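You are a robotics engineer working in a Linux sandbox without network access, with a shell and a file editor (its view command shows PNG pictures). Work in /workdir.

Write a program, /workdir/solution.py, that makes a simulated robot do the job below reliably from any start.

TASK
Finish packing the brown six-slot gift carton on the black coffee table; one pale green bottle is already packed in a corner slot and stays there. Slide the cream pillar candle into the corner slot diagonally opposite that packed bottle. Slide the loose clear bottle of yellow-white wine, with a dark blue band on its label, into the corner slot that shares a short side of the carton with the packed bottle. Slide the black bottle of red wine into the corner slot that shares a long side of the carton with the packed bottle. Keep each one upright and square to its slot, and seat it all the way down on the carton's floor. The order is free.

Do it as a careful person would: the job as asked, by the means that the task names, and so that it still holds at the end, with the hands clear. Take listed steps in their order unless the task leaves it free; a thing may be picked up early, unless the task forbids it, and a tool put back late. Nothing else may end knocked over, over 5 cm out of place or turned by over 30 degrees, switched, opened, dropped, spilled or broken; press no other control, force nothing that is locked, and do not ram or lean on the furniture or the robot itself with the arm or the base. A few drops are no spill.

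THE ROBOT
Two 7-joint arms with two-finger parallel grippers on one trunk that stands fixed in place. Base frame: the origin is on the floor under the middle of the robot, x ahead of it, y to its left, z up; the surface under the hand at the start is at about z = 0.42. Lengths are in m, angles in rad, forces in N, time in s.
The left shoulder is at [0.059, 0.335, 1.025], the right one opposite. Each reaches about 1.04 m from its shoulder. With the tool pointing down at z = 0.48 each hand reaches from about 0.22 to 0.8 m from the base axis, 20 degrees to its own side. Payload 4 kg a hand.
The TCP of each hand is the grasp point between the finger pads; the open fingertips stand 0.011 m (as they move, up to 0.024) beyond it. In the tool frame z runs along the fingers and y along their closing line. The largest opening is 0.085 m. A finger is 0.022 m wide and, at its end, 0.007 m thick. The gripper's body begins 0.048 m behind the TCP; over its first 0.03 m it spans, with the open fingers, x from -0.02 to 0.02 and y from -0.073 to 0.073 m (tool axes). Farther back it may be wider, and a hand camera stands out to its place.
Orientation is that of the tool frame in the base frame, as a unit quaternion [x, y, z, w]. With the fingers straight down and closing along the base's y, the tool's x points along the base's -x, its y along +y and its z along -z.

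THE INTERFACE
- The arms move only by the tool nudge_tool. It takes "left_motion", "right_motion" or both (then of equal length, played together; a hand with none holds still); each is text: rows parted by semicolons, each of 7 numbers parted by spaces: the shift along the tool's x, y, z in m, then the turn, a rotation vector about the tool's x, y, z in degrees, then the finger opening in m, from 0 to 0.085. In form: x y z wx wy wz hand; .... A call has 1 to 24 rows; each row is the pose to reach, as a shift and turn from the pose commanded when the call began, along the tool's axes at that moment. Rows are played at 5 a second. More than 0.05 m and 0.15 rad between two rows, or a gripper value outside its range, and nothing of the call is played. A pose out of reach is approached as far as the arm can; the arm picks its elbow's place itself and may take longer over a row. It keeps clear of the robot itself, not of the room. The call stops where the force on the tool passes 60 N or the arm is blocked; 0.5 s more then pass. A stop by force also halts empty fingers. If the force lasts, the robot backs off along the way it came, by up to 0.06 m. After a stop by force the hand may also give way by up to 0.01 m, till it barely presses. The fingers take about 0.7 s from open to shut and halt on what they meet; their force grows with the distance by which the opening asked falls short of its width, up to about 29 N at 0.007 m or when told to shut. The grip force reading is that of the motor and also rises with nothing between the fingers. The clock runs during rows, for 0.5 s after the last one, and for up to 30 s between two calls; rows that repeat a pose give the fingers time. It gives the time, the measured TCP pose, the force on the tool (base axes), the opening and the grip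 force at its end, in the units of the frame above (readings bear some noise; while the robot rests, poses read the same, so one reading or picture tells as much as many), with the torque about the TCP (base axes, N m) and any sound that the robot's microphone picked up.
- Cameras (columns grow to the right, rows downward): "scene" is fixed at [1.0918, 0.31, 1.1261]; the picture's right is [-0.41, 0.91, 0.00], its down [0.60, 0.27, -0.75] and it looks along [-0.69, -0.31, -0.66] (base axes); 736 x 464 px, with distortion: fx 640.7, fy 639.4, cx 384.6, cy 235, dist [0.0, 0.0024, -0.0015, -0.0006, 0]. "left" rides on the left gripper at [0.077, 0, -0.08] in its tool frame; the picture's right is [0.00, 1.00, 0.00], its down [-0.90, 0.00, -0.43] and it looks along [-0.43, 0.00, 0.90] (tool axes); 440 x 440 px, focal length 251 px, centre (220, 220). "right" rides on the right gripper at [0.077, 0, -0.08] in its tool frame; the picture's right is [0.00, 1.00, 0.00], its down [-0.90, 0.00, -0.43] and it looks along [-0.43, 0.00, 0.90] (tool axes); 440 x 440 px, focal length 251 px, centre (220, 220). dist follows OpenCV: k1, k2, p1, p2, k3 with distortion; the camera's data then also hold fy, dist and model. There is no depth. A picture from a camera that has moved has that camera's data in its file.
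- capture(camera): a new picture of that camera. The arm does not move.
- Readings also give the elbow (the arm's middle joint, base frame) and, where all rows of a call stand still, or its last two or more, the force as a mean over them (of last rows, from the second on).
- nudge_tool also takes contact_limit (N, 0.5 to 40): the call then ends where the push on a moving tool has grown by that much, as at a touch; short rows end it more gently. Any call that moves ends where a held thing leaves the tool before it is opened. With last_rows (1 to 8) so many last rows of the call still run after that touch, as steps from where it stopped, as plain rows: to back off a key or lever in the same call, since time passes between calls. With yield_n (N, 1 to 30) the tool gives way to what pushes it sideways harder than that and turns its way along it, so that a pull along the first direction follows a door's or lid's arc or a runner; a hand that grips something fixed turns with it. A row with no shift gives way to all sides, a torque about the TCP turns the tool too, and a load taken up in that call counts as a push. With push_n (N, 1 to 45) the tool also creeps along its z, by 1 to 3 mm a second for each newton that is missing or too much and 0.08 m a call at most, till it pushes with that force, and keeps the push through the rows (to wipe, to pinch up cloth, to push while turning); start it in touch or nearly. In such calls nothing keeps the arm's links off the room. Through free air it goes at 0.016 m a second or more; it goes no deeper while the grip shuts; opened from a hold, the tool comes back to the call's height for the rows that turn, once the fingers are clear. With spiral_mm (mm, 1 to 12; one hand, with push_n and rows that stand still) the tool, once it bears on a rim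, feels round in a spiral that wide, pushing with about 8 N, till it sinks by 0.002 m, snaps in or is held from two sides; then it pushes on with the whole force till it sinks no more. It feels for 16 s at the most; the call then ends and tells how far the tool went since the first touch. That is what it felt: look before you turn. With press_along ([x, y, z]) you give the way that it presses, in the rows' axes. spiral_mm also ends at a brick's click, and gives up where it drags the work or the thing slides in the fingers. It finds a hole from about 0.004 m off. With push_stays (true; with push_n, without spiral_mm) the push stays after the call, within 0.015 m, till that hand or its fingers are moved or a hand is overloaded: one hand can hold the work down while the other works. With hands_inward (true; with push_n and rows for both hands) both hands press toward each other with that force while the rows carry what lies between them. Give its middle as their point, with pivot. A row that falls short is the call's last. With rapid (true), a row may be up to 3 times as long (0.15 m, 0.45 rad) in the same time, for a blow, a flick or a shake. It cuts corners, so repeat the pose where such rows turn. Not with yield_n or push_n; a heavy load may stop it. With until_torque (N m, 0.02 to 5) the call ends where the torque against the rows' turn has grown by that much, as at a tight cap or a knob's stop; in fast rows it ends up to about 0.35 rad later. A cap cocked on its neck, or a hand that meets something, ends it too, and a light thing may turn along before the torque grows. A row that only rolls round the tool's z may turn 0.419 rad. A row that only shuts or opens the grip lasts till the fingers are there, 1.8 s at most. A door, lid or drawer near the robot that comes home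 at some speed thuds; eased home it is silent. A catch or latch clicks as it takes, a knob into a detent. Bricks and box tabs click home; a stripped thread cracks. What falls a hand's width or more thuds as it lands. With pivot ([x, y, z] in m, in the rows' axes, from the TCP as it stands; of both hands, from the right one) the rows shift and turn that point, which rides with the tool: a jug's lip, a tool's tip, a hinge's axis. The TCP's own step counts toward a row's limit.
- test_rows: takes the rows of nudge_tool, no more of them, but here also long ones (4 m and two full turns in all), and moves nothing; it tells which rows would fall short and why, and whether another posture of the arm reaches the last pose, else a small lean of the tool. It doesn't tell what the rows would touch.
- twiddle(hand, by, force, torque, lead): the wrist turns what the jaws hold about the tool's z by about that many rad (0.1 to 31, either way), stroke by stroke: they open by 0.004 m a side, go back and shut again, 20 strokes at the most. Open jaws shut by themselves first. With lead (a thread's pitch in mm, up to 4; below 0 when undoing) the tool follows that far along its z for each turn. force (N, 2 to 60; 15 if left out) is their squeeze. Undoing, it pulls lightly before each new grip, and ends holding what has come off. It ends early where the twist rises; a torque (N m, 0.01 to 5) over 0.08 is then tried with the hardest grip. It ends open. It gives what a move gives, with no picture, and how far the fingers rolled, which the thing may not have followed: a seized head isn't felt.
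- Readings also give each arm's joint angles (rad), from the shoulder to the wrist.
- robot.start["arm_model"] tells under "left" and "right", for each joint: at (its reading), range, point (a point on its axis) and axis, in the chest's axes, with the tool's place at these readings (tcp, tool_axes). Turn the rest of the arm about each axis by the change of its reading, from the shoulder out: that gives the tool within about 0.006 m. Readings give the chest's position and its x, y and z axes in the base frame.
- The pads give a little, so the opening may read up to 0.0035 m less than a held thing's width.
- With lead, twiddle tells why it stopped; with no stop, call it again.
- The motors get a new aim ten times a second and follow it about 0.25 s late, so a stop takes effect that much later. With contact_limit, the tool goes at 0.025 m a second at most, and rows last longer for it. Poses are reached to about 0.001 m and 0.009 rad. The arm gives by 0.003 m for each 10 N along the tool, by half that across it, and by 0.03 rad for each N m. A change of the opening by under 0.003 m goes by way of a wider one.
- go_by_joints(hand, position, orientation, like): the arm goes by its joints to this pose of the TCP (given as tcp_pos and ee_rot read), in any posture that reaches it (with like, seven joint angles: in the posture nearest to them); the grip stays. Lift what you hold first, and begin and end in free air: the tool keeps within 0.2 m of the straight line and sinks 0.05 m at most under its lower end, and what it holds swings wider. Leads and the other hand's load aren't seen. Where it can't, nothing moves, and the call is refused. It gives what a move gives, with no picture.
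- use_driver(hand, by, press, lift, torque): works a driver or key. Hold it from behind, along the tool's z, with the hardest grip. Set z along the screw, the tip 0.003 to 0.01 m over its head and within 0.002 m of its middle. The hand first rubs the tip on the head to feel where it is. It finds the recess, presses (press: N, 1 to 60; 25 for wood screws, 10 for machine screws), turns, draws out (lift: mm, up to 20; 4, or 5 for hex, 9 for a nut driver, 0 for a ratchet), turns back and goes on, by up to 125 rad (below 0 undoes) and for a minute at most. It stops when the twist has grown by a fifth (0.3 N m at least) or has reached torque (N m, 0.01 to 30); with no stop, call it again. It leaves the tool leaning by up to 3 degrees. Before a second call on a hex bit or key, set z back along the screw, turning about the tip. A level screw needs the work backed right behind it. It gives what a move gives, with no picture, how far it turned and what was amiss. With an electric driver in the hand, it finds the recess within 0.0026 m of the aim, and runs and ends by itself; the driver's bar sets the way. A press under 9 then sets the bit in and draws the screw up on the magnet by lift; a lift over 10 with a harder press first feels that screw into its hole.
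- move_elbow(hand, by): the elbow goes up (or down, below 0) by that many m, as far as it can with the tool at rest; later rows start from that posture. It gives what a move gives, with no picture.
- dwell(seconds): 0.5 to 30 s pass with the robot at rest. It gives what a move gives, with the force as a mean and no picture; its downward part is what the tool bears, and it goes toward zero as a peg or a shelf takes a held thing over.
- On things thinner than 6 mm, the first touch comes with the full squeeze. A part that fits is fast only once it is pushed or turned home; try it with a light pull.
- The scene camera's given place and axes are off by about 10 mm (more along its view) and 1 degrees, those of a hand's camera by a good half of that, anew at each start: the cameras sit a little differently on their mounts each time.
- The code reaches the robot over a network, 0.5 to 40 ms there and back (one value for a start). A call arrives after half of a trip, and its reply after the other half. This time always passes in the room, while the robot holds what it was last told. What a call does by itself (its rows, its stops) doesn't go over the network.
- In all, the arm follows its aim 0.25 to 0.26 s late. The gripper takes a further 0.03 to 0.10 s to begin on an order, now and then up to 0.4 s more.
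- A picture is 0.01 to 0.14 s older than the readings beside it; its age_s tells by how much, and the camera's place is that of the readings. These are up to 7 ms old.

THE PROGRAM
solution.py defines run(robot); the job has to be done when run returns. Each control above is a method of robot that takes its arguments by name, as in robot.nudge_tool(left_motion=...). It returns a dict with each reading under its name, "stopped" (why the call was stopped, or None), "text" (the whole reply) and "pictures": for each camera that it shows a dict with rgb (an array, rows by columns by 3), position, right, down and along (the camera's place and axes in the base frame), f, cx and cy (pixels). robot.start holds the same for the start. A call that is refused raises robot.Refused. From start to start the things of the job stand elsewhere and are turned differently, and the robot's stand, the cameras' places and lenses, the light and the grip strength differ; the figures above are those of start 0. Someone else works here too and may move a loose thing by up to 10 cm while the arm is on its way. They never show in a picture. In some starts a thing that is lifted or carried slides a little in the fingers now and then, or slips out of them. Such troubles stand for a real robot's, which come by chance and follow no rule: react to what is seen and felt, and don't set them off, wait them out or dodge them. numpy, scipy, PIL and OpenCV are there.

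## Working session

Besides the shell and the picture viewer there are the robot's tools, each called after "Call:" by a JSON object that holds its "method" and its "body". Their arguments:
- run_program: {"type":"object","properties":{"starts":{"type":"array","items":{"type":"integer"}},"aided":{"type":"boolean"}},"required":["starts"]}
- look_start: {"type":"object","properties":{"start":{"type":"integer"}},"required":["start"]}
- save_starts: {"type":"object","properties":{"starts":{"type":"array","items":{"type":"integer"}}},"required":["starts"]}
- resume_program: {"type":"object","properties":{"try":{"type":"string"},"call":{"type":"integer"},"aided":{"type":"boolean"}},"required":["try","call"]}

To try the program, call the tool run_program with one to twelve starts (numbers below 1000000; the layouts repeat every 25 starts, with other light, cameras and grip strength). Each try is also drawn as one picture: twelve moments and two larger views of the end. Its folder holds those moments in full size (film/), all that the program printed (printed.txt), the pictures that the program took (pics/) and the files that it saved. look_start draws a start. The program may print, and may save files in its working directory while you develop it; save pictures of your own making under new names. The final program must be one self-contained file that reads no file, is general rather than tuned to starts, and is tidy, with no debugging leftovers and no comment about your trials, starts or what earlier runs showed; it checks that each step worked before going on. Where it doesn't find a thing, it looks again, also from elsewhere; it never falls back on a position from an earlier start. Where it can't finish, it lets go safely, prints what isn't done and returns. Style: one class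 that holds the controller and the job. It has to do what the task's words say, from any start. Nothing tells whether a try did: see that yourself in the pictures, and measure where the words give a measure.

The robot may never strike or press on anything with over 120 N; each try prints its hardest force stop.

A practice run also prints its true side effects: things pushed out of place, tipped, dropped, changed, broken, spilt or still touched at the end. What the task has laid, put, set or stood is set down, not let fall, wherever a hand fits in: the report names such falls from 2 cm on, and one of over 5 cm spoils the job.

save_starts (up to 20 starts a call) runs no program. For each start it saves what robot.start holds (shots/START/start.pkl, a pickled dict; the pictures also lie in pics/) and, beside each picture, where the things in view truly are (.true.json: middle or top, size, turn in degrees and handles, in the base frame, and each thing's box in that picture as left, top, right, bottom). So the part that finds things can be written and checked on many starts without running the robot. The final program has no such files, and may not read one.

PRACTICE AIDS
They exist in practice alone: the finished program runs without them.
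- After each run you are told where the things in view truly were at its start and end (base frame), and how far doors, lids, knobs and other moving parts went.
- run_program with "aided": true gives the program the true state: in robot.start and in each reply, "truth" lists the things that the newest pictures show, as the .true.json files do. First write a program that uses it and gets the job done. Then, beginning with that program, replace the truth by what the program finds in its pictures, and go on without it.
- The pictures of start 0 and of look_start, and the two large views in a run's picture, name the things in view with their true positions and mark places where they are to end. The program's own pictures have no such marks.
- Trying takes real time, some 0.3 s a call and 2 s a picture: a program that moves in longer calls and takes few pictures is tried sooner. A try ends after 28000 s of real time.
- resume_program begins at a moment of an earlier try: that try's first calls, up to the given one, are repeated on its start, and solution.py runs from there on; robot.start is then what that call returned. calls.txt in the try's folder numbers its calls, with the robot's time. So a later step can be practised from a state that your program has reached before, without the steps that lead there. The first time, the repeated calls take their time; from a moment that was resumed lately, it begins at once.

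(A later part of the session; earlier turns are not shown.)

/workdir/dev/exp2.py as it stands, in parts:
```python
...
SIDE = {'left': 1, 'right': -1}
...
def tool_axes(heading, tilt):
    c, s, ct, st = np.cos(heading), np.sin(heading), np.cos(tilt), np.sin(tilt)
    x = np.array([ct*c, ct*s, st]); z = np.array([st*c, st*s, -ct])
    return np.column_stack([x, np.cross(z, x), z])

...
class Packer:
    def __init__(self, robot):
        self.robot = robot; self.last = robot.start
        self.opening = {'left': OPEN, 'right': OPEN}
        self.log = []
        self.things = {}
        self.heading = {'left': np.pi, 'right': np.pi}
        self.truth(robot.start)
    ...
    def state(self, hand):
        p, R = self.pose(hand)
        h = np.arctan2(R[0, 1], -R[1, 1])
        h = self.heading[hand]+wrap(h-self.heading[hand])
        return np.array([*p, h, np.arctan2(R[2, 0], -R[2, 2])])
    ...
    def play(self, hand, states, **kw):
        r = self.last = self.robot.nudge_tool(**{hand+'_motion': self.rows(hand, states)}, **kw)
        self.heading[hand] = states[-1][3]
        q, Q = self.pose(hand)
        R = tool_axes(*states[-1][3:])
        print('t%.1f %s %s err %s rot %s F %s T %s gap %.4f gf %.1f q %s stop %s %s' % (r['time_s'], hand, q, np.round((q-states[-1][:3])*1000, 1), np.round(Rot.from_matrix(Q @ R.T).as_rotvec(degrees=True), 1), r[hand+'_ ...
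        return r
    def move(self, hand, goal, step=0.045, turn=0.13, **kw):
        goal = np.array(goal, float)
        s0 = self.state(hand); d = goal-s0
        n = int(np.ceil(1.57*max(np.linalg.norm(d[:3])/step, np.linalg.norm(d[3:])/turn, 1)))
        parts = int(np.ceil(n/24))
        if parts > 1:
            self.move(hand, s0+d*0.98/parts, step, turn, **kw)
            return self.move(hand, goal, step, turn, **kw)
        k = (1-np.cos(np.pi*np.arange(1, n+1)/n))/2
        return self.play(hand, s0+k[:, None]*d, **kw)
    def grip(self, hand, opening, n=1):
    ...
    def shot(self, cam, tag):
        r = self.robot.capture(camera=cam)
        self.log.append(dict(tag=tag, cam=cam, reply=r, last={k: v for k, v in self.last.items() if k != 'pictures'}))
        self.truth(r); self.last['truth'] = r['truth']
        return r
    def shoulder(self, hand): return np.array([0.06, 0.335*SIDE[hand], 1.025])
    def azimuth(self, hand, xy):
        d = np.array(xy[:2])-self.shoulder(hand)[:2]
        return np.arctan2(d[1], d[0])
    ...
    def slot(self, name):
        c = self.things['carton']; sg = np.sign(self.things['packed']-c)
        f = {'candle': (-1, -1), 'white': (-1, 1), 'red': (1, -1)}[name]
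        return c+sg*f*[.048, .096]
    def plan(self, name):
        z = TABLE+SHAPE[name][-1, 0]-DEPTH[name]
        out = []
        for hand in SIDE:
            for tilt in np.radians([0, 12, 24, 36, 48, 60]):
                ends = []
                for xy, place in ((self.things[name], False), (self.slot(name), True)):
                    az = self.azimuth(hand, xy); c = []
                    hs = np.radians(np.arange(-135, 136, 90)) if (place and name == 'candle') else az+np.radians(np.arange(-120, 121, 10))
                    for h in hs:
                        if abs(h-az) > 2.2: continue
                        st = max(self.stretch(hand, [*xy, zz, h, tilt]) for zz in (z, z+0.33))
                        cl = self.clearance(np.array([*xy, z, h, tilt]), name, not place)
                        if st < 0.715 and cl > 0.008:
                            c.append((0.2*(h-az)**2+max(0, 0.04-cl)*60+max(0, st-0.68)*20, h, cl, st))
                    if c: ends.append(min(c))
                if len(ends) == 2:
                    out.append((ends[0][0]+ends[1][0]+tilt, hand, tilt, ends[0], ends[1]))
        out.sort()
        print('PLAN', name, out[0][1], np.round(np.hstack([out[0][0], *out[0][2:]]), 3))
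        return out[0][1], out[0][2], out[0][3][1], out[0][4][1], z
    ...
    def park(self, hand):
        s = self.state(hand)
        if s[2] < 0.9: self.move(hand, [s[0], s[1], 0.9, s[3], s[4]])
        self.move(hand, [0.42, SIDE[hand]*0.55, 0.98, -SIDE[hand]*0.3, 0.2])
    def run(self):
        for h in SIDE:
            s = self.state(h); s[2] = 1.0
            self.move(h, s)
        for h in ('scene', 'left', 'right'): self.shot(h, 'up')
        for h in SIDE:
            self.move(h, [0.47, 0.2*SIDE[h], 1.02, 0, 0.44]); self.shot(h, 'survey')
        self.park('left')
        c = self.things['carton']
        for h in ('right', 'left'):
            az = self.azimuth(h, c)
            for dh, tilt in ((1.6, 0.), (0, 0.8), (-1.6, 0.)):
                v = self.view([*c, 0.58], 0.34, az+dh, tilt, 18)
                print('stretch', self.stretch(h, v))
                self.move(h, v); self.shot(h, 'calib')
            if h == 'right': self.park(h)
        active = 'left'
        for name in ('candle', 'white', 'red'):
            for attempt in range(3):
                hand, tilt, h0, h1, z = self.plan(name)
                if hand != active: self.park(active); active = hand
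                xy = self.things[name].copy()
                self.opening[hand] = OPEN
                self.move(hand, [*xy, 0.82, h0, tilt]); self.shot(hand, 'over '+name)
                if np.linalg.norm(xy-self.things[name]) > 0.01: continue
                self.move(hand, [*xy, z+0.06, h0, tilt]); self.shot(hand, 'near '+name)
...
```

```bash
cd /workdir; head -60 runs/004_start0/printed.txt | cut -c1-260
```

```text
t2.9 left [0.4767 0.2583 1.0001] err [-1.  -0.9  0.1] rot [ 0.  -0.1 -0. ] F [-0.2, 0.0, -0.5] T [0.04, -0.02, -0.02] gap 0.0849 gf 0.1 q [-0.4  0.4 -0.8  1.6  0.3  1.2  2.7] stop None []
t5.7 right [ 0.5161 -0.1702  1.0003] err [ 0.  -0.3  0.3] rot [ 0.  0. -0.] F [-0.6, 1.0, -0.3] T [0.0, -0.03, 0.05] gap 0.0849 gf 0.1 q [-0.   0.5 -0.6  1.4  0.3  1.3  2.6] stop None []
t9.1 left [0.4749 0.2374 1.0068] err [ 1.5  7.6 -2.9] rot [-3.  -0.8 19.2] F [0.0, -0.2, -0.3] T [0.0, 0.02, -0.02] gap 0.0849 gf 0.1 q [-0.4  1.1 -1.9  1.5  1.1  2.   3.1] stop None []
t10.3 left [0.4729 0.2365 1.0059] err [  2.9  36.5 -14.1] rot [-15.4  10.2 109.7] F [1.1, -0.1, 0.1] T [0.04, -0.04, 0.02] gap 0.0849 gf 0.0 q [-0.4  1.1 -1.9  1.5  1.1  2.   3.1] stop None []
t14.7 right [ 0.4939 -0.1841  1.0102] err [0.3 0.6 0.5] rot [-0.1  0.   0.1] F [-0.1, 0.4, -0.7] T [0.01, -0.02, 0.0] gap 0.0849 gf 0.1 q [-0.   0.4 -0.3  1.6 -0.1  1.2  1.4] stop None []
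t19.2 right [ 0.47   -0.2012  1.0197] err [ 0.  -1.2 -0.3] rot [ 0.  -0.1 -0.1] F [-0.9, 0.2, -0.4] T [-0.01, 0.0, 0.01] gap 0.0849 gf 0.1 q [ 0.3  0.1 -0.1  2.   0.3  0.7 -0.6] stop None []
t20.2 left [0.4708 0.2368 1.0051] err [  23.8 -153.3   11.8] rot [-1.1 -0.1 62.1] F [0.4, -0.4, -0.5] T [0.0, 0.02, 0.0] gap 0.0849 gf 0.0 q [-0.4  1.1 -1.9  1.5  1.1  2.   3.1] stop None []
t21.1 left [0.4691 0.238  1.0041] err [  23.2 -152.3   11.3] rot [-1.2 -0.1 61.8] F [-1.0, 0.4, 0.3] T [0.01, 0.02, 0.01] gap 0.0849 gf 0.2 q [-0.4  1.1 -1.9  1.5  1.1  2.1  3.1] stop None []
t22.1 left [0.4665 0.2394 1.0029] err [  21.5 -151.5   10.6] rot [-1.1 -0.1 61.7] F [-0.2, -0.8, 0.2] T [0.01, 0.03, 0.01] gap 0.0849 gf 0.0 q [-0.4  1.1 -1.9  1.5  1.1  2.   3.1] stop None []
t23.1 left [0.4639 0.2404 1.002 ] err [  20.2 -151.2   10.3] rot [-1.7  0.6 61.3] F [-0.2, 0.4, -0.5] T [0.01, 0.01, 0.03] gap 0.0849 gf 0.0 q [-0.4  1.1 -1.9  1.6  1.1  2.   3.1] stop None []
t24.0 left [0.4621 0.2417 1.001 ] err [  19.7 -150.4    9.8] rot [-1.3 -0.1 61.1] F [-0.2, 0.2, -0.1] T [-0.01, 0.04, -0.01] gap 0.0849 gf 0.1 q [-0.4  1.1 -1.9  1.6  1.1  2.   3.1] stop None []
t24.9 left [0.4608 0.2421 1.    ] err [  19.3 -150.7    9.3] rot [-1.4 -0.  60.8] F [-0.4, 0.5, -0.4] T [0.01, 0.0, -0.02] gap 0.0849 gf 0.1 q [-0.4  1.2 -1.9  1.6  1.1  2.   3.1] stop None []
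t25.9 left [0.4586 0.244  0.999 ] err [  17.8 -149.     8.8] rot [-1.3  0.  60.7] F [-0.3, -0.5, 0.0] T [0.01, 0.0, 0.02] gap 0.0849 gf 0.2 q [-0.4  1.2 -1.9  1.6  1.1  2.   3.1] stop None []
t26.8 left [0.4565 0.2457 0.9978] err [  16.8 -148.2    8.1] rot [-1.3  0.1 60.3] F [0.4, -0.5, 0.4] T [0.03, 0.0, 0.04] gap 0.0849 gf 0.0 q [-0.4  1.2 -1.9  1.6  1.1  2.   3.1] stop None []
t27.8 left [0.4537 0.2469 0.997 ] err [  15.1 -147.9    7.9] rot [-1.9  0.2 60.1] F [0.4, -0.1, 0.0] T [0.01, -0.01, -0.01] gap 0.0849 gf 0.2 q [-0.4  1.2 -1.9  1.6  1.1  2.   3.1] stop None []
t28.7 left [0.4518 0.2477 0.9962] err [  14.6 -147.7    7.5] rot [-1.6 -0.  59.9] F [-0.1, -0.1, 0.6] T [0.0, -0.03, -0.01] gap 0.0849 gf 0.1 q [-0.4  1.2 -2.   1.6  1.1  2.   3.1] stop None []
t29.7 left [0.45   0.2492 0.995 ] err [  13.8 -146.6    6.7] rot [-1.6 -0.5 59.7] F [-0.6, 0.2, -0.9] T [-0.02, -0.01, -0.03] gap 0.0849 gf 0.0 q [-0.4  1.2 -2.   1.6  1.1  2.   3.1] stop None []
t30.6 left [0.4479 0.2498 0.9935] err [  12.6 -146.8    5.9] rot [-1.7  0.1 59.4] F [-0.2, 0.3, 0.4] T [0.03, -0.01, -0.01] gap 0.0849 gf 0.0 q [-0.4  1.2 -2.   1.6  1.1  2.   3.1] stop None []
t31.6 left [0.4451 0.2507 0.9927] err [  10.9 -146.2    5.8] rot [-1.6  0.1 59.1] F [0.2, 0.3, -0.6] T [-0.01, -0.01, 0.01] gap 0.0849 gf 0.0 q [-0.4  1.2 -2.   1.7  1.1  2.   3.1] stop None []
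t32.5 left [0.4424 0.252  0.9917] err [   9.6 -145.4    5.2] rot [-1.7  0.1 59. ] F [0.3, -0.9, -0.1] T [0.0, -0.01, -0.01] gap 0.0849 gf 0.0 q [-0.4  1.2 -2.   1.7  1.1  2.1  3.1] stop None []
t33.5 left [0.441  0.2522 0.9905] err [   9.6 -145.8    4.5] rot [-1.6  0.2 58.7] F [0.7, 1.0, 0.8] T [0.04, -0.01, 0.0] gap 0.0849 gf 0.0 q [-0.4  1.2 -2.   1.7  1.1  2.   3.1] stop None []
t34.4 left [0.4388 0.2539 0.9896] err [   8.1 -144.2    4.2] rot [-1.6  0.2 58.4] F [-0.3, 0.6, 0.0] T [-0.02, -0.02, -0.05] gap 0.0849 gf 0.1 q [-0.4  1.2 -2.   1.7  1.1  2.   3.1] stop None []
t35.4 left [0.4363 0.255  0.9885] err [   6.7 -144.     3.6] rot [-2.2  0.3 58.2] F [0.3, 0.1, -0.6] T [-0.04, 0.0, -0.02] gap 0.0849 gf 0.0 q [-0.4  1.2 -2.   1.7  1.1  2.   3.1] stop None []
t36.3 left [0.4351 0.2555 0.9875] err [   6.8 -144.     3.2] rot [-1.8  0.2 57.9] F [0.1, -0.3, -0.2] T [0.04, 0.0, 0.03] gap 0.0849 gf 0.0 q [-0.4  1.2 -2.   1.7  1.1  2.   3.1] stop None []
t37.3 left [0.4322 0.2567 0.9866] err [   4.5 -143.1    2.8] rot [-1.9 -0.3 57.6] F [0.2, -0.5, -0.4] T [-0.02, 0.0, 0.01] gap 0.0849 gf 0.0 q [-0.4  1.2 -2.   1.7  1.1  2.   3.1] stop None []
t38.2 left [0.4308 0.2576 0.9853] err [   4.6 -142.8    1.9] rot [-1.9 -0.  57.6] F [0.6, 0.2, 0.5] T [0.01, -0.04, -0.02] gap 0.0849 gf 0.1 q [-0.4  1.2 -2.   1.7  1.1  2.   3.1] stop None []
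t39.2 left [0.4284 0.2581 0.9843] err [   2.9 -142.8    1.6] rot [-2.  -0.  57.2] F [-0.7, 0.3, -0.5] T [-0.01, -0.01, 0.02] gap 0.0849 gf 0.0 q [-0.4  1.2 -2.   1.7  1.1  2.   3.1] stop None []
t40.1 left [0.4268 0.2585 0.984 ] err [   2.5 -142.6    1.8] rot [-2.  -0.  57.5] F [0.3, -0.2, -0.3] T [-0.01, -0.03, 0.01] gap 0.0849 gf 0.1 q [-0.4  1.2 -2.   1.8  1.1  2.   3.1] stop None []
t41.1 left [0.4244 0.2601 0.9829] err [   0.9 -141.2    0.9] rot [-1.9  0.  56.9] F [0.5, -0.4, 0.2] T [0.03, 0.02, 0.05] gap 0.0849 gf 0.1 q [-0.4  1.2 -2.   1.8  1.1  2.   3.1] stop None []
t42.0 left [0.4233 0.2606 0.9818] err [   1.1 -141.6    0.3] rot [-1.9 -0.  56.7] F [-0.4, -0.2, -0.1] T [0.01, 0.02, -0.01] gap 0.0849 gf 0.0 q [-0.4  1.2 -2.   1.8  1.1  2.   3.1] stop None []
t43.0 left [0.421  0.2617 0.9809] err [  -0.7 -140.7   -0. ] rot [-1.9  0.5 56.6] F [0.0, -1.4, -0.8] T [0.01, 0.01, -0.02] gap 0.0849 gf 0.1 q [-0.5  1.2 -2.   1.8  1.1  2.   3.1] stop None []
t43.9 left [0.4196 0.2621 0.9799] err [  -0.9 -140.9   -0.6] rot [-1.8  0.  56.2] F [0.1, -0.4, 0.3] T [-0.01, 0.01, 0.04] gap 0.0849 gf 0.0 q [-0.4  1.2 -2.   1.8  1.1  2.   3.1] stop None []
t44.9 left [0.4169 0.2632 0.9787] err [  -2.9 -140.    -1.2] rot [-1.9  0.1 55.9] F [0.9, 0.6, 0.5] T [0.0, 0.03, 0.01] gap 0.0849 gf 0.0 q [-0.5  1.2 -2.   1.8  1.1  2.   3.1] stop None []
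t45.8 left [0.4146 0.2641 0.9785] err [  -3.8 -139.6   -0.8] rot [-2.   0.1 55.7] F [0.4, -0.3, -0.7] T [-0.01, -0.03, 0.03] gap 0.0849 gf 0.1 q [-0.5  1.2 -2.   1.8  1.1  2.   3.1] stop None []
t46.8 left [0.4128 0.2654 0.9773] err [  -4.4 -138.8   -1.9] rot [-1.8  0.2 55.5] F [-0.4, -1.6, 0.8] T [0.0, -0.02, -0.01] gap 0.0849 gf 0.1 q [-0.5  1.2 -2.   1.8  1.1  2.   3.1] stop None []
t47.7 left [0.4112 0.2659 0.9761] err [  -5.1 -139.    -2.5] rot [-1.8  0.2 55.6] F [0.0, 0.0, 0.1] T [0.0, 0.01, -0.01] gap 0.0849 gf 0.1 q [-0.5  1.2 -2.   1.8  1.1  2.   3.1] stop None []
t48.6 left [0.4089 0.2669 0.9753] err [ -11.1 -283.1   -4.7] rot [ -3.2   2.9 113.3] F [-1.1, 0.1, 0.4] T [-0.04, -0.04, 0.02] gap 0.0849 gf 0.1 q [-0.5  1.2 -2.   1.8  1.1  2.   3.1] stop None []
stretch 0.6392265247490686
t51.8 right [ 0.5396 -0.119   0.9229] err [-0.9  0.8 -0.5] rot [ 0.2 -0.3 -0.1] F [0.2, -0.3, -0.2] T [-0.02, -0.02, -0.03] gap 0.0849 gf 0.0 q [ 0.1  0.5 -0.4  1.6  0.1  0.8  0.6] stop None []
t55.1 right [ 0.6152 -0.0357  0.8242] err [ 1.2 -0.6  0.8] rot [0.1 0.2 0. ] F [0.7, -1.0, -1.1] T [0.0, 0.01, 0.02] gap 0.0849 gf 0.1 q [ 0.3  1.  -0.5  1.   0.4  1.2  1.3] stop None []
stretch 0.2558105469263894
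t60.1 right [ 0.4865 -0.1278  0.7699] err [-1.  -0.2  0.2] rot [-0.1  0.1  0.1] F [1.0, -0.2, 0.1] T [-0.01, 0.01, -0.02] gap 0.0849 gf 0.1 q [ 0.   1.  -0.6  2.5 -0.3 -1.1  0.5] stop None []
stretch 0.6392265247490686
t65.3 right [ 0.6389 -0.0863  0.8227] err [ 0.4 -0.7 -0.7] rot [-0.3 -0.2 -0.2] F [0.1, -0.2, -0.1] T [0.01, -0.01, -0.01] gap 0.0849 gf 0.1 q [ 0.1  1.1 -0.8  1.  -2.4 -1.2  1.2] stop None []
t66.5 right [ 0.6399 -0.0862  0.9004] err [1.  0.1 0.4] rot [ 0.  -0.1  0.1] F [-0.2, 0.4, -1.0] T [0.01, -0.01, 0.01] gap 0.0849 gf 0.0 q [ 0.1  1.  -0.8  0.9 -2.5 -1.4  1.3] stop None []
t70.8 right [ 0.4202 -0.5507  0.9809] err [ 0.2 -0.7  0.9] rot [ 0.3  0.1 -0. ] F [-0.3, 0.9, -0.3] T [0.01, -0.01, -0.01] gap 0.0849 gf 0.0 q [-1.5  1.  -1.8  1.8 -2.1 -1.5  3.1] stop None []
stretch 0.6992215737868406
t71.8 left [0.4098 0.2624 0.9733] err [-232.6  298.9  149.9] rot [ 7.7 -2.  39.2] F [-0.3, -0.3, 0.9] T [0.0, 0.02, -0.01] gap 0.0849 gf 0.1 q [-0.4  1.2 -2.   1.8  1.1  2.   3.1] stop None []
stretch 0.3160793409355061
t72.8 left [0.4096 0.2607 0.9718] err [-44.3 112.9  98.3] rot [-17.6   8.6  62.8] F [0.2, 1.1, 0.7] T [0.02, -0.02, 0.0] gap 0.0849 gf 0.1 q [-0.4  1.2 -2.   1.8  1.1  2.   3.1] stop None []
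t73.7 left [0.4093 0.2592 0.9706] err [-44.5 112.2  97.8] rot [-17.7   8.8  62.7] F [0.3, -0.1, 0.0] T [0.02, 0.04, -0.02] gap 0.0849 gf 0.0 q [-0.4  1.2 -2.   1.8  1.1  2.   3.1] stop None []
t74.6 left [0.4087 0.2569 0.9688] err [-44.9 110.7  96.6] rot [-17.    8.3  62.5] F [-0.3, -0.3, 0.2] T [-0.02, 0.01, 0.01] gap 0.0849 gf 0.0 q [-0.4  1.2 -2.   1.8  1.1  2.   3.1] stop None []
t75.6 left [0.4072 0.2552 0.9667] err [-46.1 110.2  95.5] rot [-17.3   8.6  62.2] F [0.4, 0.2, -0.4] T [0.01, 0.01, 0.05] gap 0.0849 gf 0.0 q [-0.4  1.2 -2.   1.8  1.1  2.   3.1] stop None []
t76.5 left [0.4064 0.2534 0.9643] err [-46.2 109.2  94.1] rot [-16.7   8.6  62. ] F [0.2, -0.5, 0.3] T [-0.02, -0.02, -0.01] gap 0.0849 gf 0.1 q [-0.4  1.2 -2.   1.8  1.1  2.   3.1] stop None []
t77.5 left [0.406  0.2512 0.963 ] err [-46.2 107.9  94.1] rot [-16.8   8.8  61.7] F [1.0, 0.3, 0.2] T [-0.03, -0.02, 0.01] gap 0.0849 gf 0.1 q [-0.4  1.2 -2.   1.9  1.1  2.   3.1] stop None []
t78.4 left [0.4044 0.2487 0.9604] err [-47.6 106.6  92.1] rot [-16.3   9.   61.3] F [-0.6, -0.2, 0.0] T [0.05, 0.03, 0.01] gap 0.0849 gf 0.0 q [-0.4  1.2 -2.   1.9  1.1  2.   3.1] stop None []
t79.4 left [0.4039 0.2475 0.9592] err [-47.2 106.6  92.3] rot [-16.4   9.3  61.1] F [0.3, -0.4, -0.4] T [0.0, 0.02, 0.01] gap 0.0849 gf 0.0 q [-0.4  1.3 -2.   1.9  1.1  2.   3.1] stop None []
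t80.3 left [0.4034 0.2458 0.9581] err [-47.5 105.6  91.8] rot [-16.4   8.8  60.9] F [0.7, -0.7, 1.7] T [0.02, 0.0, -0.01] gap 0.0849 gf 0.0 q [-0.4  1.2 -2.   1.9  1.1  2.   3.1] stop None []
t81.3 left [0.4024 0.2441 0.9562] err [-48.2 104.7  90.4] rot [-15.8   9.4  60.8] F [-0.7, 0.4, 0.4] T [0.01, -0.03, 0.01] gap 0.0849 gf 0.0 q [-0.4  1.3 -2.   1.9  1.1  2.   3.1] stop None []
t82.2 left [0.402  0.2417 0.9553] err [-48.1 103.2  90.5] rot [-15.9   9.1  60.4] F [0.1, -0.8, -0.4] T [-0.05, 0.0, -0.01] gap 0.0849 gf 0.0 q [-0.4  1.3 -2.   1.9  1.1  2.   3.1] stop None []
```

```bash
cd /workdir && python3 - <<'E'
s=open('dev/exp2.py').read()
s=s.replace("self.heading = {'left': np.pi, 'right': np.pi}","self.heading = {'left': -np.pi, 'right': np.pi}")
s=s.replace("""        parts = int(np.ceil(n/24))
        if parts > 1:
            self.move(hand, s0+d*0.98/parts, step, turn, **kw)
            return self.move(hand, goal, step, turn, **kw)
        k = (1-np.cos(np.pi*np.arange(1, n+1)/n))/2
        return self.play(hand, s0+k[:, None]*d, **kw)""","""        need = max(np.linalg.norm(d[:3])/step, np.linalg.norm(d[3:])/turn, 0.5)
        parts = int(np.ceil(need/20))
        n = int(np.ceil(need/parts))+3
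        v = np.minimum(np.minimum(np.arange(1, n+1), np.arange(n, 0, -1)), 4.)
        k = np.cumsum(v)/v.sum()
        for i in range(parts):
            r = self.play(hand, s0+(i+k[:, None])*d/parts, **kw)
            if r['stopped']: return r
            if np.abs(self.state(hand)-s0-(i+1)*d/parts).max() > 0.03: raise RuntimeError('short')
        return r""")
a=s.index("    def run(self):"); b=s.index("        for name in ('candle', 'white', 'red'):")
s=s[:a]+'''    def bend(self, hand, s):
        z = tool_axes(*s[3:])[:, 2]
        w = np.array(s[:3])-0.31*z-self.shoulder(hand)
        d = min(np.linalg.norm(w), 0.73); flat = np.hypot(*w[:2])
        fore = np.arctan2(w[2], flat)-np.arccos(np.clip((d*d+.314**2-.42**2)/(2*d*.314), -1, 1))
        return fore-np.arctan2(z[2], z[:2] @ w[:2]/flat)
    def calib(self, h):
        c = self.things['carton']; sh = self.shoulder(h)[:2]
        xy = sh+(c-sh)*min(1, 0.67/np.linalg.norm(c-sh))
        az = self.azimuth(h, c)
        for i, dh in enumerate((2.1, 0.2, -1.7)):
            self.move(h, [*xy, 0.87, az-SIDE[h]*dh, 0], turn=0.13); self.shot(h, 'calib')
    def run(self):
        for h in SIDE:
            s = self.state(h); s[2] = 1.02; s[1] = SIDE[h]*max(SIDE[h]*s[1], 0.3); s[0] = 0.45
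            s1 = self.state(h); s1[2] = 0.8
            self.move(h, s1)
            self.move(h, s)
        for h in ('scene', 'left', 'right'): self.shot(h, 'up')
        self.calib('right'); self.park('right'); self.calib('left')
        active = 'left'
'''+s[b:]
s=s.replace("if st < 0.715 and cl > 0.008:","bd = min(self.bend(hand, np.array([*xy, zz, h, tilt])) for zz in (z, z+0.33))\n                        if st < 0.715 and cl > 0.008 and bd > 0.1:")
s=s.replace("+max(0, st-0.68)*20, h, cl, st))","+max(0, st-0.68)*20+max(0, 0.4-bd)*3, h, cl, st, bd))")
s=s.replace("np.radians([0, 12, 24, 36, 48, 60])","np.radians([-24, -12, 0, 12, 24, 36, 48, 60])").replace("ends[1][0]+tilt,","ends[1][0]+abs(tilt),")
s=s.replace("[0.42, SIDE[hand]*0.55, 0.98, -SIDE[hand]*0.3, 0.2]","[0.45, SIDE[hand]*0.56, 0.98, 0, 0]")
open('dev/exp2.py','w').write(s)
E
cp dev/exp2.py solution.py; python3 - <<'E'
import sys; sys.path.insert(0,'/workdir')
import solution as S, pickle, json, numpy as np
for s in [0,1,3,4,5,6,7,8,9,10,11,12,13,14]:
    class R: start=pickle.load(open(f'/workdir/shots/{s}/start.pkl','rb'))
    R.start['truth']=json.load(open(f'/workdir/shots/{s}/pics/000_scene.true.json'))['things']
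    p=S.Packer(R); print(s)
    for n in ('candle','white','red'):
        try: p.plan(n); p.things[n]=p.slot(n)
        except Exception as e: print(n,repr(e))
E
```

```text
0
PLAN candle right [0.601 0.209 0.338 1.007 0.153 0.697 0.73  0.053 0.785 0.121 0.682 0.668]
PLAN white left [ 2.628  0.628  0.219 -1.182  0.167  0.643  0.525  1.78  -0.15   0.016
  0.682  0.327]
PLAN red right [0.517 0.    0.    0.999 0.189 0.564 0.466 0.517 0.621 0.084 0.706 0.923]
1
PLAN candle right [0.691 0.    0.467 0.67  0.056 0.5   0.244 0.223 0.785 0.147 0.69  0.901]
PLAN white right [2.832 0.628 0.64  0.362 0.112 0.703 0.348 1.564 1.701 0.023 0.682 1.052]
PLAN red right [0.282 0.209 0.    0.903 0.182 0.658 0.546 0.072 1.014 0.078 0.599 0.394]
3
PLAN candle right [0.357 0.209 0.119 0.906 0.041 0.686 0.678 0.029 0.785 0.121 0.61  0.392]
PLAN white left [ 0.838  0.419  0.097 -0.767  0.203  0.659  0.469  0.322 -0.402  0.035
  0.665  0.392]
PLAN red left [ 0.209 -0.209  0.    -0.31   0.155  0.493  0.447  0.    -0.608  0.085
  0.658  0.966]
4
PLAN candle left [ 0.714  0.209  0.493 -0.86   0.033  0.624  0.472  0.011 -0.785  0.085
  0.642  0.508]
PLAN white left [ 2.511  0.628  0.145 -0.996  0.122  0.674  0.384  1.738 -0.405  0.02
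  0.672  0.229]
PLAN red right [0.    0.    0.    0.987 0.147 0.664 0.778 0.    0.585 0.085 0.652 0.737]
5
PLAN candle right [0.339 0.209 0.    0.664 0.084 0.665 0.589 0.13  0.785 0.121 0.598 0.367]
PLAN white left [ 3.206  0.628  0.199  0.758  0.184  0.64   0.384  2.378 -0.646  0.014
  0.713  0.357]
PLAN red right [ 0.723  0.419  0.006  1.172  0.307  0.675  0.405  0.299 -0.756  0.081
  0.58   0.455]
6
PLAN candle right [0.213 0.209 0.    0.971 0.078 0.67  0.608 0.003 0.785 0.053 0.632 0.469]
PLAN white left [ 0.615  0.209  0.    -0.253  0.108  0.67   0.586  0.406 -0.535  0.042
  0.7    0.695]
PLAN red right [0.    0.    0.    0.942 0.098 0.612 0.61  0.    0.758 0.082 0.667 0.787]
7
PLAN candle left [ 0.248  0.     0.219 -1.25   0.044  0.569  0.465  0.028 -0.785  0.105
  0.607  0.589]
PLAN white left [ 0.383  0.209  0.136 -0.11   0.144  0.687  0.644  0.038 -0.499  0.044
  0.682  0.63 ]
PLAN red right [0.209 0.209 0.    1.122 0.123 0.625 0.443 0.    0.796 0.081 0.627 0.447]
8
PLAN candle left [ 0.549  0.     0.241 -0.403  0.045  0.526  0.328  0.308 -0.785  0.08
  0.695  0.923]
PLAN white left [ 1.908  0.419  0.152 -1.122  0.135  0.64   0.475  1.337 -0.563  0.029
  0.714  0.551]
PLAN red right [0.251 0.209 0.    0.964 0.142 0.642 0.494 0.041 0.261 0.092 0.605 0.394]
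9
PLAN candle right [ 0.607  0.209  0.39  -0.459  0.087  0.559  0.42   0.007  0.785  0.097
  0.662  0.583]
PLAN white left [ 1.022  0.419  0.097 -0.855  0.122  0.647  0.43   0.505 -0.334  0.035
  0.688  0.472]
PLAN red left [ 0.     0.     0.    -0.186  0.13   0.555  0.438  0.    -0.523  0.086
  0.633  0.677]
10
PLAN candle left [ 0.324  0.     0.316 -0.913  0.041  0.516  0.295  0.008 -0.785  0.108
  0.663  0.787]
PLAN white right [1.302 0.419 0.006 0.606 0.144 0.676 0.406 0.877 2.332 0.043 0.677 1.1  ]
PLAN red right [0.    0.    0.    1.021 0.126 0.617 0.627 0.    0.638 0.084 0.617 0.626]
11
PLAN candle right [0.257 0.209 0.006 0.884 0.041 0.633 0.473 0.041 0.785 0.091 0.635 0.503]
PLAN white right [ 3.344  0.628  0.643 -0.105  0.148  0.703  0.35   2.073  1.436  0.012
  0.671  0.888]
PLAN red left [ 0.602  0.209  0.    -0.317  0.174  0.663  0.562  0.392 -0.705  0.082
  0.7    0.691]
12
PLAN candle left [ 0.362  0.     0.36  -0.805  0.046  0.517  0.298  0.002 -0.785  0.108
  0.652  0.747]
PLAN white left [ 1.557  0.419  0.152  0.617  0.202  0.616  0.402  0.986 -0.367  0.035
  0.711  0.603]
PLAN red right [0.    0.    0.    1.037 0.132 0.592 0.55  0.    0.617 0.084 0.557 0.444]
13
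PLAN candle left [ 0.02   0.     0.    -0.022  0.089  0.582  0.507  0.02  -0.785  0.061
  0.622  0.64 ]
PLAN white left [ 0.73   0.209  0.055 -0.235  0.12   0.683  0.63   0.465 -0.54   0.042
  0.703  0.706]
PLAN red right [0.    0.    0.    1.022 0.104 0.64  0.697 0.    0.752 0.082 0.664 0.776]
14
PLAN candle right [0.251 0.    0.216 0.686 0.072 0.691 0.905 0.035 0.785 0.147 0.649 0.734]
PLAN white right [3.331 0.838 0.946 0.154 0.234 0.7   0.233 1.547 1.621 0.022 0.656 1.147]
PLAN red right [ 0.209 -0.209  0.     0.64   0.124  0.547  0.622  0.     0.43   0.088
  0.664  0.985]
```

Call:
{"method": "run_program", "body": {"starts": [0,1], "aided": true}}

```text
start 0: the program ran to its end; ended at 193 s after 124 calls; force stops 0; side effects: wine on the floor; wine was dropped, not set down; picture: runs/005_start0/film.png
truly, at the start (base frame, m): pillar candle middle [0.453, 0.287, 0.507], turned 28.0 degrees; white wine bottle middle [0.717, 0.246, 0.568], turned -154.0 degrees; red wine bottle middle [0.318, 0.066, 0.565], turned -54.0 degrees; white wine bottle middle [0.579, -0.156, 0.572], turned 90.0 degrees; party carton middle [0.627, -0.06, 0.5], turned 90.0 degrees; guest book middle [0.747, -0.375, 0.437], turned 90.0 degrees
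truly, at the end (base frame, m): pillar candle middle [0.675, 0.035, 0.511], turned 18.0 degrees; white wine bottle middle [0.951, -0.181, 0.044], turned -96.0 degrees; party carton first slot top [0.676, -0.156, 0.424], turned 90.0 degrees; red wine bottle middle [0.582, 0.037, 0.569], turned -73.0 degrees
.8831] err [0.2 0.3 1.1] rot [-0.2  0.2 -0.1] F [0.3, -0.1, -12.8] T [0.0, -0.02, -0.03] gap 0.0309 gf 28.6 q [ 0.6  0.9 -0.1  0.9  0.1  1.3 -0.1] stop None ['stops so far: 1']
   TRUTH red moved [0.318 0.064] [0.581 0.037]
      true red wine bottle [0.581, 0.037, 0.755] 0 [0.61, 0.901]
t173.5 right [0.581  0.037  0.8061] err [ 1.   1.  -0.9] rot [-0.1 -0.1 -0.1] F [0.6, 0.5, -12.4] T [-0.02, 0.03, 0.02] gap 0.0309 gf 27.8 q [ 0.6  1.  -0.1  1.   0.1  1.1 -0.1] stop None ['stops so far: 1']
      true red wine bottle [0.582, 0.038, 0.678] 0 [0.532, 0.824]
t178.0 right [0.5807 0.0355 0.7079] err [ 0.7 -0.5  0.9] rot [ 0.4 -0.   0.2] F [1.2, -0.3, -12.8] T [-0.02, 0.01, 0.0] gap 0.0309 gf 29.0 q [ 0.6  1.1 -0.1  1.1  0.1  0.9 -0.1] stop None ['stops so far: 1']
      true red wine bottle [0.581, 0.037, 0.58] 0 [0.434, 0.726]
t180.5 right [0.5798 0.0357 0.6974] err [-0.2 -0.3 20.4] rot [ 0.1 -0.4  0.2] F [0.6, 1.3, -10.0] T [0.01, -0.08, 0.0] gap 0.0309 gf 27.6 q [ 0.6  1.2 -0.1  1.1  0.1  0.9 -0.1] stop stopped in row 10 (right hand): the force on the tool changed by as much as was asked; the commanded pose now lies on the row's line, as far along as the tool got ['stops so far: 1', "stopped in row 10 (right hand): the force on the tool changed by as much as was asked; the commanded pose now lies on the row's line, as far along as the tool got"]
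      true red wine bottle [0.581, 0.036, 0.57] 0 [0.424, 0.715]
[0.62, 0.29, -10.45]
t183.7 grip [0.5796, 0.0347, 0.6958] 0.0853 0.0 [-0.2, 0.5, 0.5] [-0.01, 0.01, -0.01] None
      true red wine bottle [0.582, 0.037, 0.569] 0 [0.424, 0.715]
t185.4 right [0.5799 0.0384 0.7481] err [-0.1  2.4  1.1] rot [-0.  -0.3 -0.1] F [-0.1, 0.0, 0.4] T [0.0, 0.03, -0.01] gap 0.0853 gf 0.1 q [ 0.6  1.1 -0.1  1.1  0.1  1.  -0.1] stop None ['stops so far: 1']
t187.2 right [0.5801 0.035  0.8388] err [ 0.1 -1.  -1.2] rot [-0.1 -0.  -0.1] F [-0.4, 0.1, -0.6] T [-0.02, 0.0, -0.02] gap 0.0853 gf 0.1 q [ 0.6  1.  -0.1  1.   0.1  1.2 -0.1] stop None ['stops so far: 1']
      true red wine bottle [0.582, 0.037, 0.569] 0 [0.424, 0.715]
t188.8 right [0.5825 0.0353 0.9015] err [2.4 0.3 1.5] rot [-0.1 -0.2  0. ] F [0.4, 0.2, -0.6] T [0.01, 0.0, 0.02] gap 0.0853 gf 0.1 q [ 0.6  0.9 -0.1  0.9  0.1  1.3 -0. ] stop None ['stops so far: 1']
t192.7 right [ 0.449  -0.5623  0.9779] err [-1.  -2.3 -2.1] rot [ 0.5  0.2 -0.1] F [-0.4, -1.5, 0.3] T [-0.04, -0.02, 0.01] gap 0.0853 gf 0.0 q [-0.5  0.4  0.1  1.6 -0.   1.2  0.6] stop None ['stops so far: 1']

start 1: the program ran to its end; ended at 183 s after 120 calls; force stops 0; side effects: none; picture: runs/005_start1/film.png
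truly, at the start (base frame, m): pillar candle middle [0.421, -0.049, 0.507], turned 175.0 degrees; party carton third slot top [0.664, -0.064, 0.424], turned 90.0 degrees; white wine bottle middle [0.686, 0.204, 0.568], turned 90.0 degrees; red wine bottle middle [0.464, 0.177, 0.565], turned -50.0 degrees; white wine bottle middle [0.568, -0.256, 0.572], turned 90.0 degrees; party carton middle [0.616, -0.16, 0.5], turned 90.0 degrees; guest book middle [0.736, -0.475, 0.437], turned 90.0 degrees
truly, at the end (base frame, m): pillar candle middle [0.664, -0.064, 0.511], turned -180.0 degrees; party carton third slot top [0.664, -0.064, 0.424], turned 90.0 degrees; white wine bottle middle [0.665, -0.256, 0.572], turned 11.0 degrees; red wine bottle middle [0.568, -0.065, 0.569], turned -44.0 degrees; party carton sixth slot top [0.568, -0.064, 0.424], turned 90.0 degrees
rot [-0.  -0.1  0.1] F [0.5, 0.6, -12.6] T [0.03, -0.05, -0.03] gap 0.0304 gf 37.7 q [ 0.2  0.7 -0.5  1.5  0.3  0.8  0.4] stop None ['stops so far: 2']
   TRUTH red moved [0.464 0.178] [ 0.569 -0.063]
      true red wine bottle [0.569, -0.063, 0.76] 0 [0.614, 0.905]
t162.6 right [ 0.5665 -0.0635  0.8084] err [-1.5  0.5  1.4] rot [0.2 0.3 0.1] F [-0.5, 1.2, -12.2] T [0.0, -0.01, 0.02] gap 0.0304 gf 37.9 q [ 0.2  0.8 -0.4  1.6  0.3  0.7  0.4] stop None ['stops so far: 2']
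      true red wine bottle [0.565, -0.063, 0.687] 1 [0.541, 0.833]
t167.4 right [ 0.5693 -0.0643  0.7063] err [ 1.3 -0.3 -0.7] rot [ 0.  -0.1  0.2] F [0.7, -0.2, -12.9] T [0.02, 0.0, -0.02] gap 0.0304 gf 38.1 q [ 0.2  1.  -0.3  1.6  0.3  0.4  0.3] stop None ['stops so far: 2']
      true red wine bottle [0.569, -0.065, 0.585] 0 [0.439, 0.731]
t170.6 right [ 0.5683 -0.065   0.6908] err [ 0.3 -1.  13.8] rot [ 0.  -0.1  0.2] F [1.0, -0.1, -10.8] T [0.06, -0.03, 0.03] gap 0.0304 gf 37.8 q [ 0.2  1.  -0.3  1.6  0.3  0.4  0.3] stop stopped in row 13 (right hand): the force on the tool changed by as much as was asked; the commanded pose now lies on the row's line, as far along as the tool got ['stops so far: 2', "stopped in row 13 (right hand): the force on the tool changed by as much as was asked; the commanded pose now lies on the row's line, as far along as the tool got"]
      true red wine bottle [0.568, -0.065, 0.57] 0 [0.424, 0.715]
[-0.06, -0.16, -11.26]
t173.7 grip [0.5683, -0.0656, 0.6896] 0.0847 0.0 [-0.6, 0.4, 0.3] [-0.01, 0.01, 0.02] None
      true red wine bottle [0.568, -0.065, 0.569] 0 [0.424, 0.715]
t175.4 right [ 0.5682 -0.0637  0.748 ] err [0.2 0.3 1. ] rot [-0.2 -0.2  0.1] F [0.9, 0.4, -0.2] T [-0.01, -0.01, -0.04] gap 0.0847 gf 0.1 q [ 0.2  0.9 -0.3  1.6  0.3  0.5  0.3] stop None ['stops so far: 2']
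t177.2 right [ 0.5674 -0.065   0.8392] err [-0.6 -1.  -0.8] rot [ 0.5 -0.  -0.4] F [0.0, 0.1, 0.0] T [0.03, -0.03, -0.02] gap 0.0847 gf 0.0 q [ 0.2  0.8 -0.4  1.5  0.3  0.7  0.4] stop None ['stops so far: 2']
      true red wine bottle [0.568, -0.065, 0.569] 0 [0.424, 0.715]
t178.8 right [ 0.5685 -0.0641  0.9011] err [1.1 0.9 1.1] rot [ 0.1  0.2 -0. ] F [0.2, 0.4, -1.1] T [0.01, 0.02, 0.01] gap 0.0847 gf 0.1 q [ 0.1  0.7 -0.5  1.5  0.2  0.9  0.4] stop None ['stops so far: 2']
t182.5 right [ 0.449  -0.5602  0.9808] err [-1.  -0.2  0.8] rot [-0.1  0.   0.3] F [0.2, 1.4, 0.3] T [0.0, -0.02, -0.02] gap 0.0847 gf 0.0 q [-0.6  0.4 -0.1  1.6  0.   1.2  0.5] stop None ['stops so far: 2']
```

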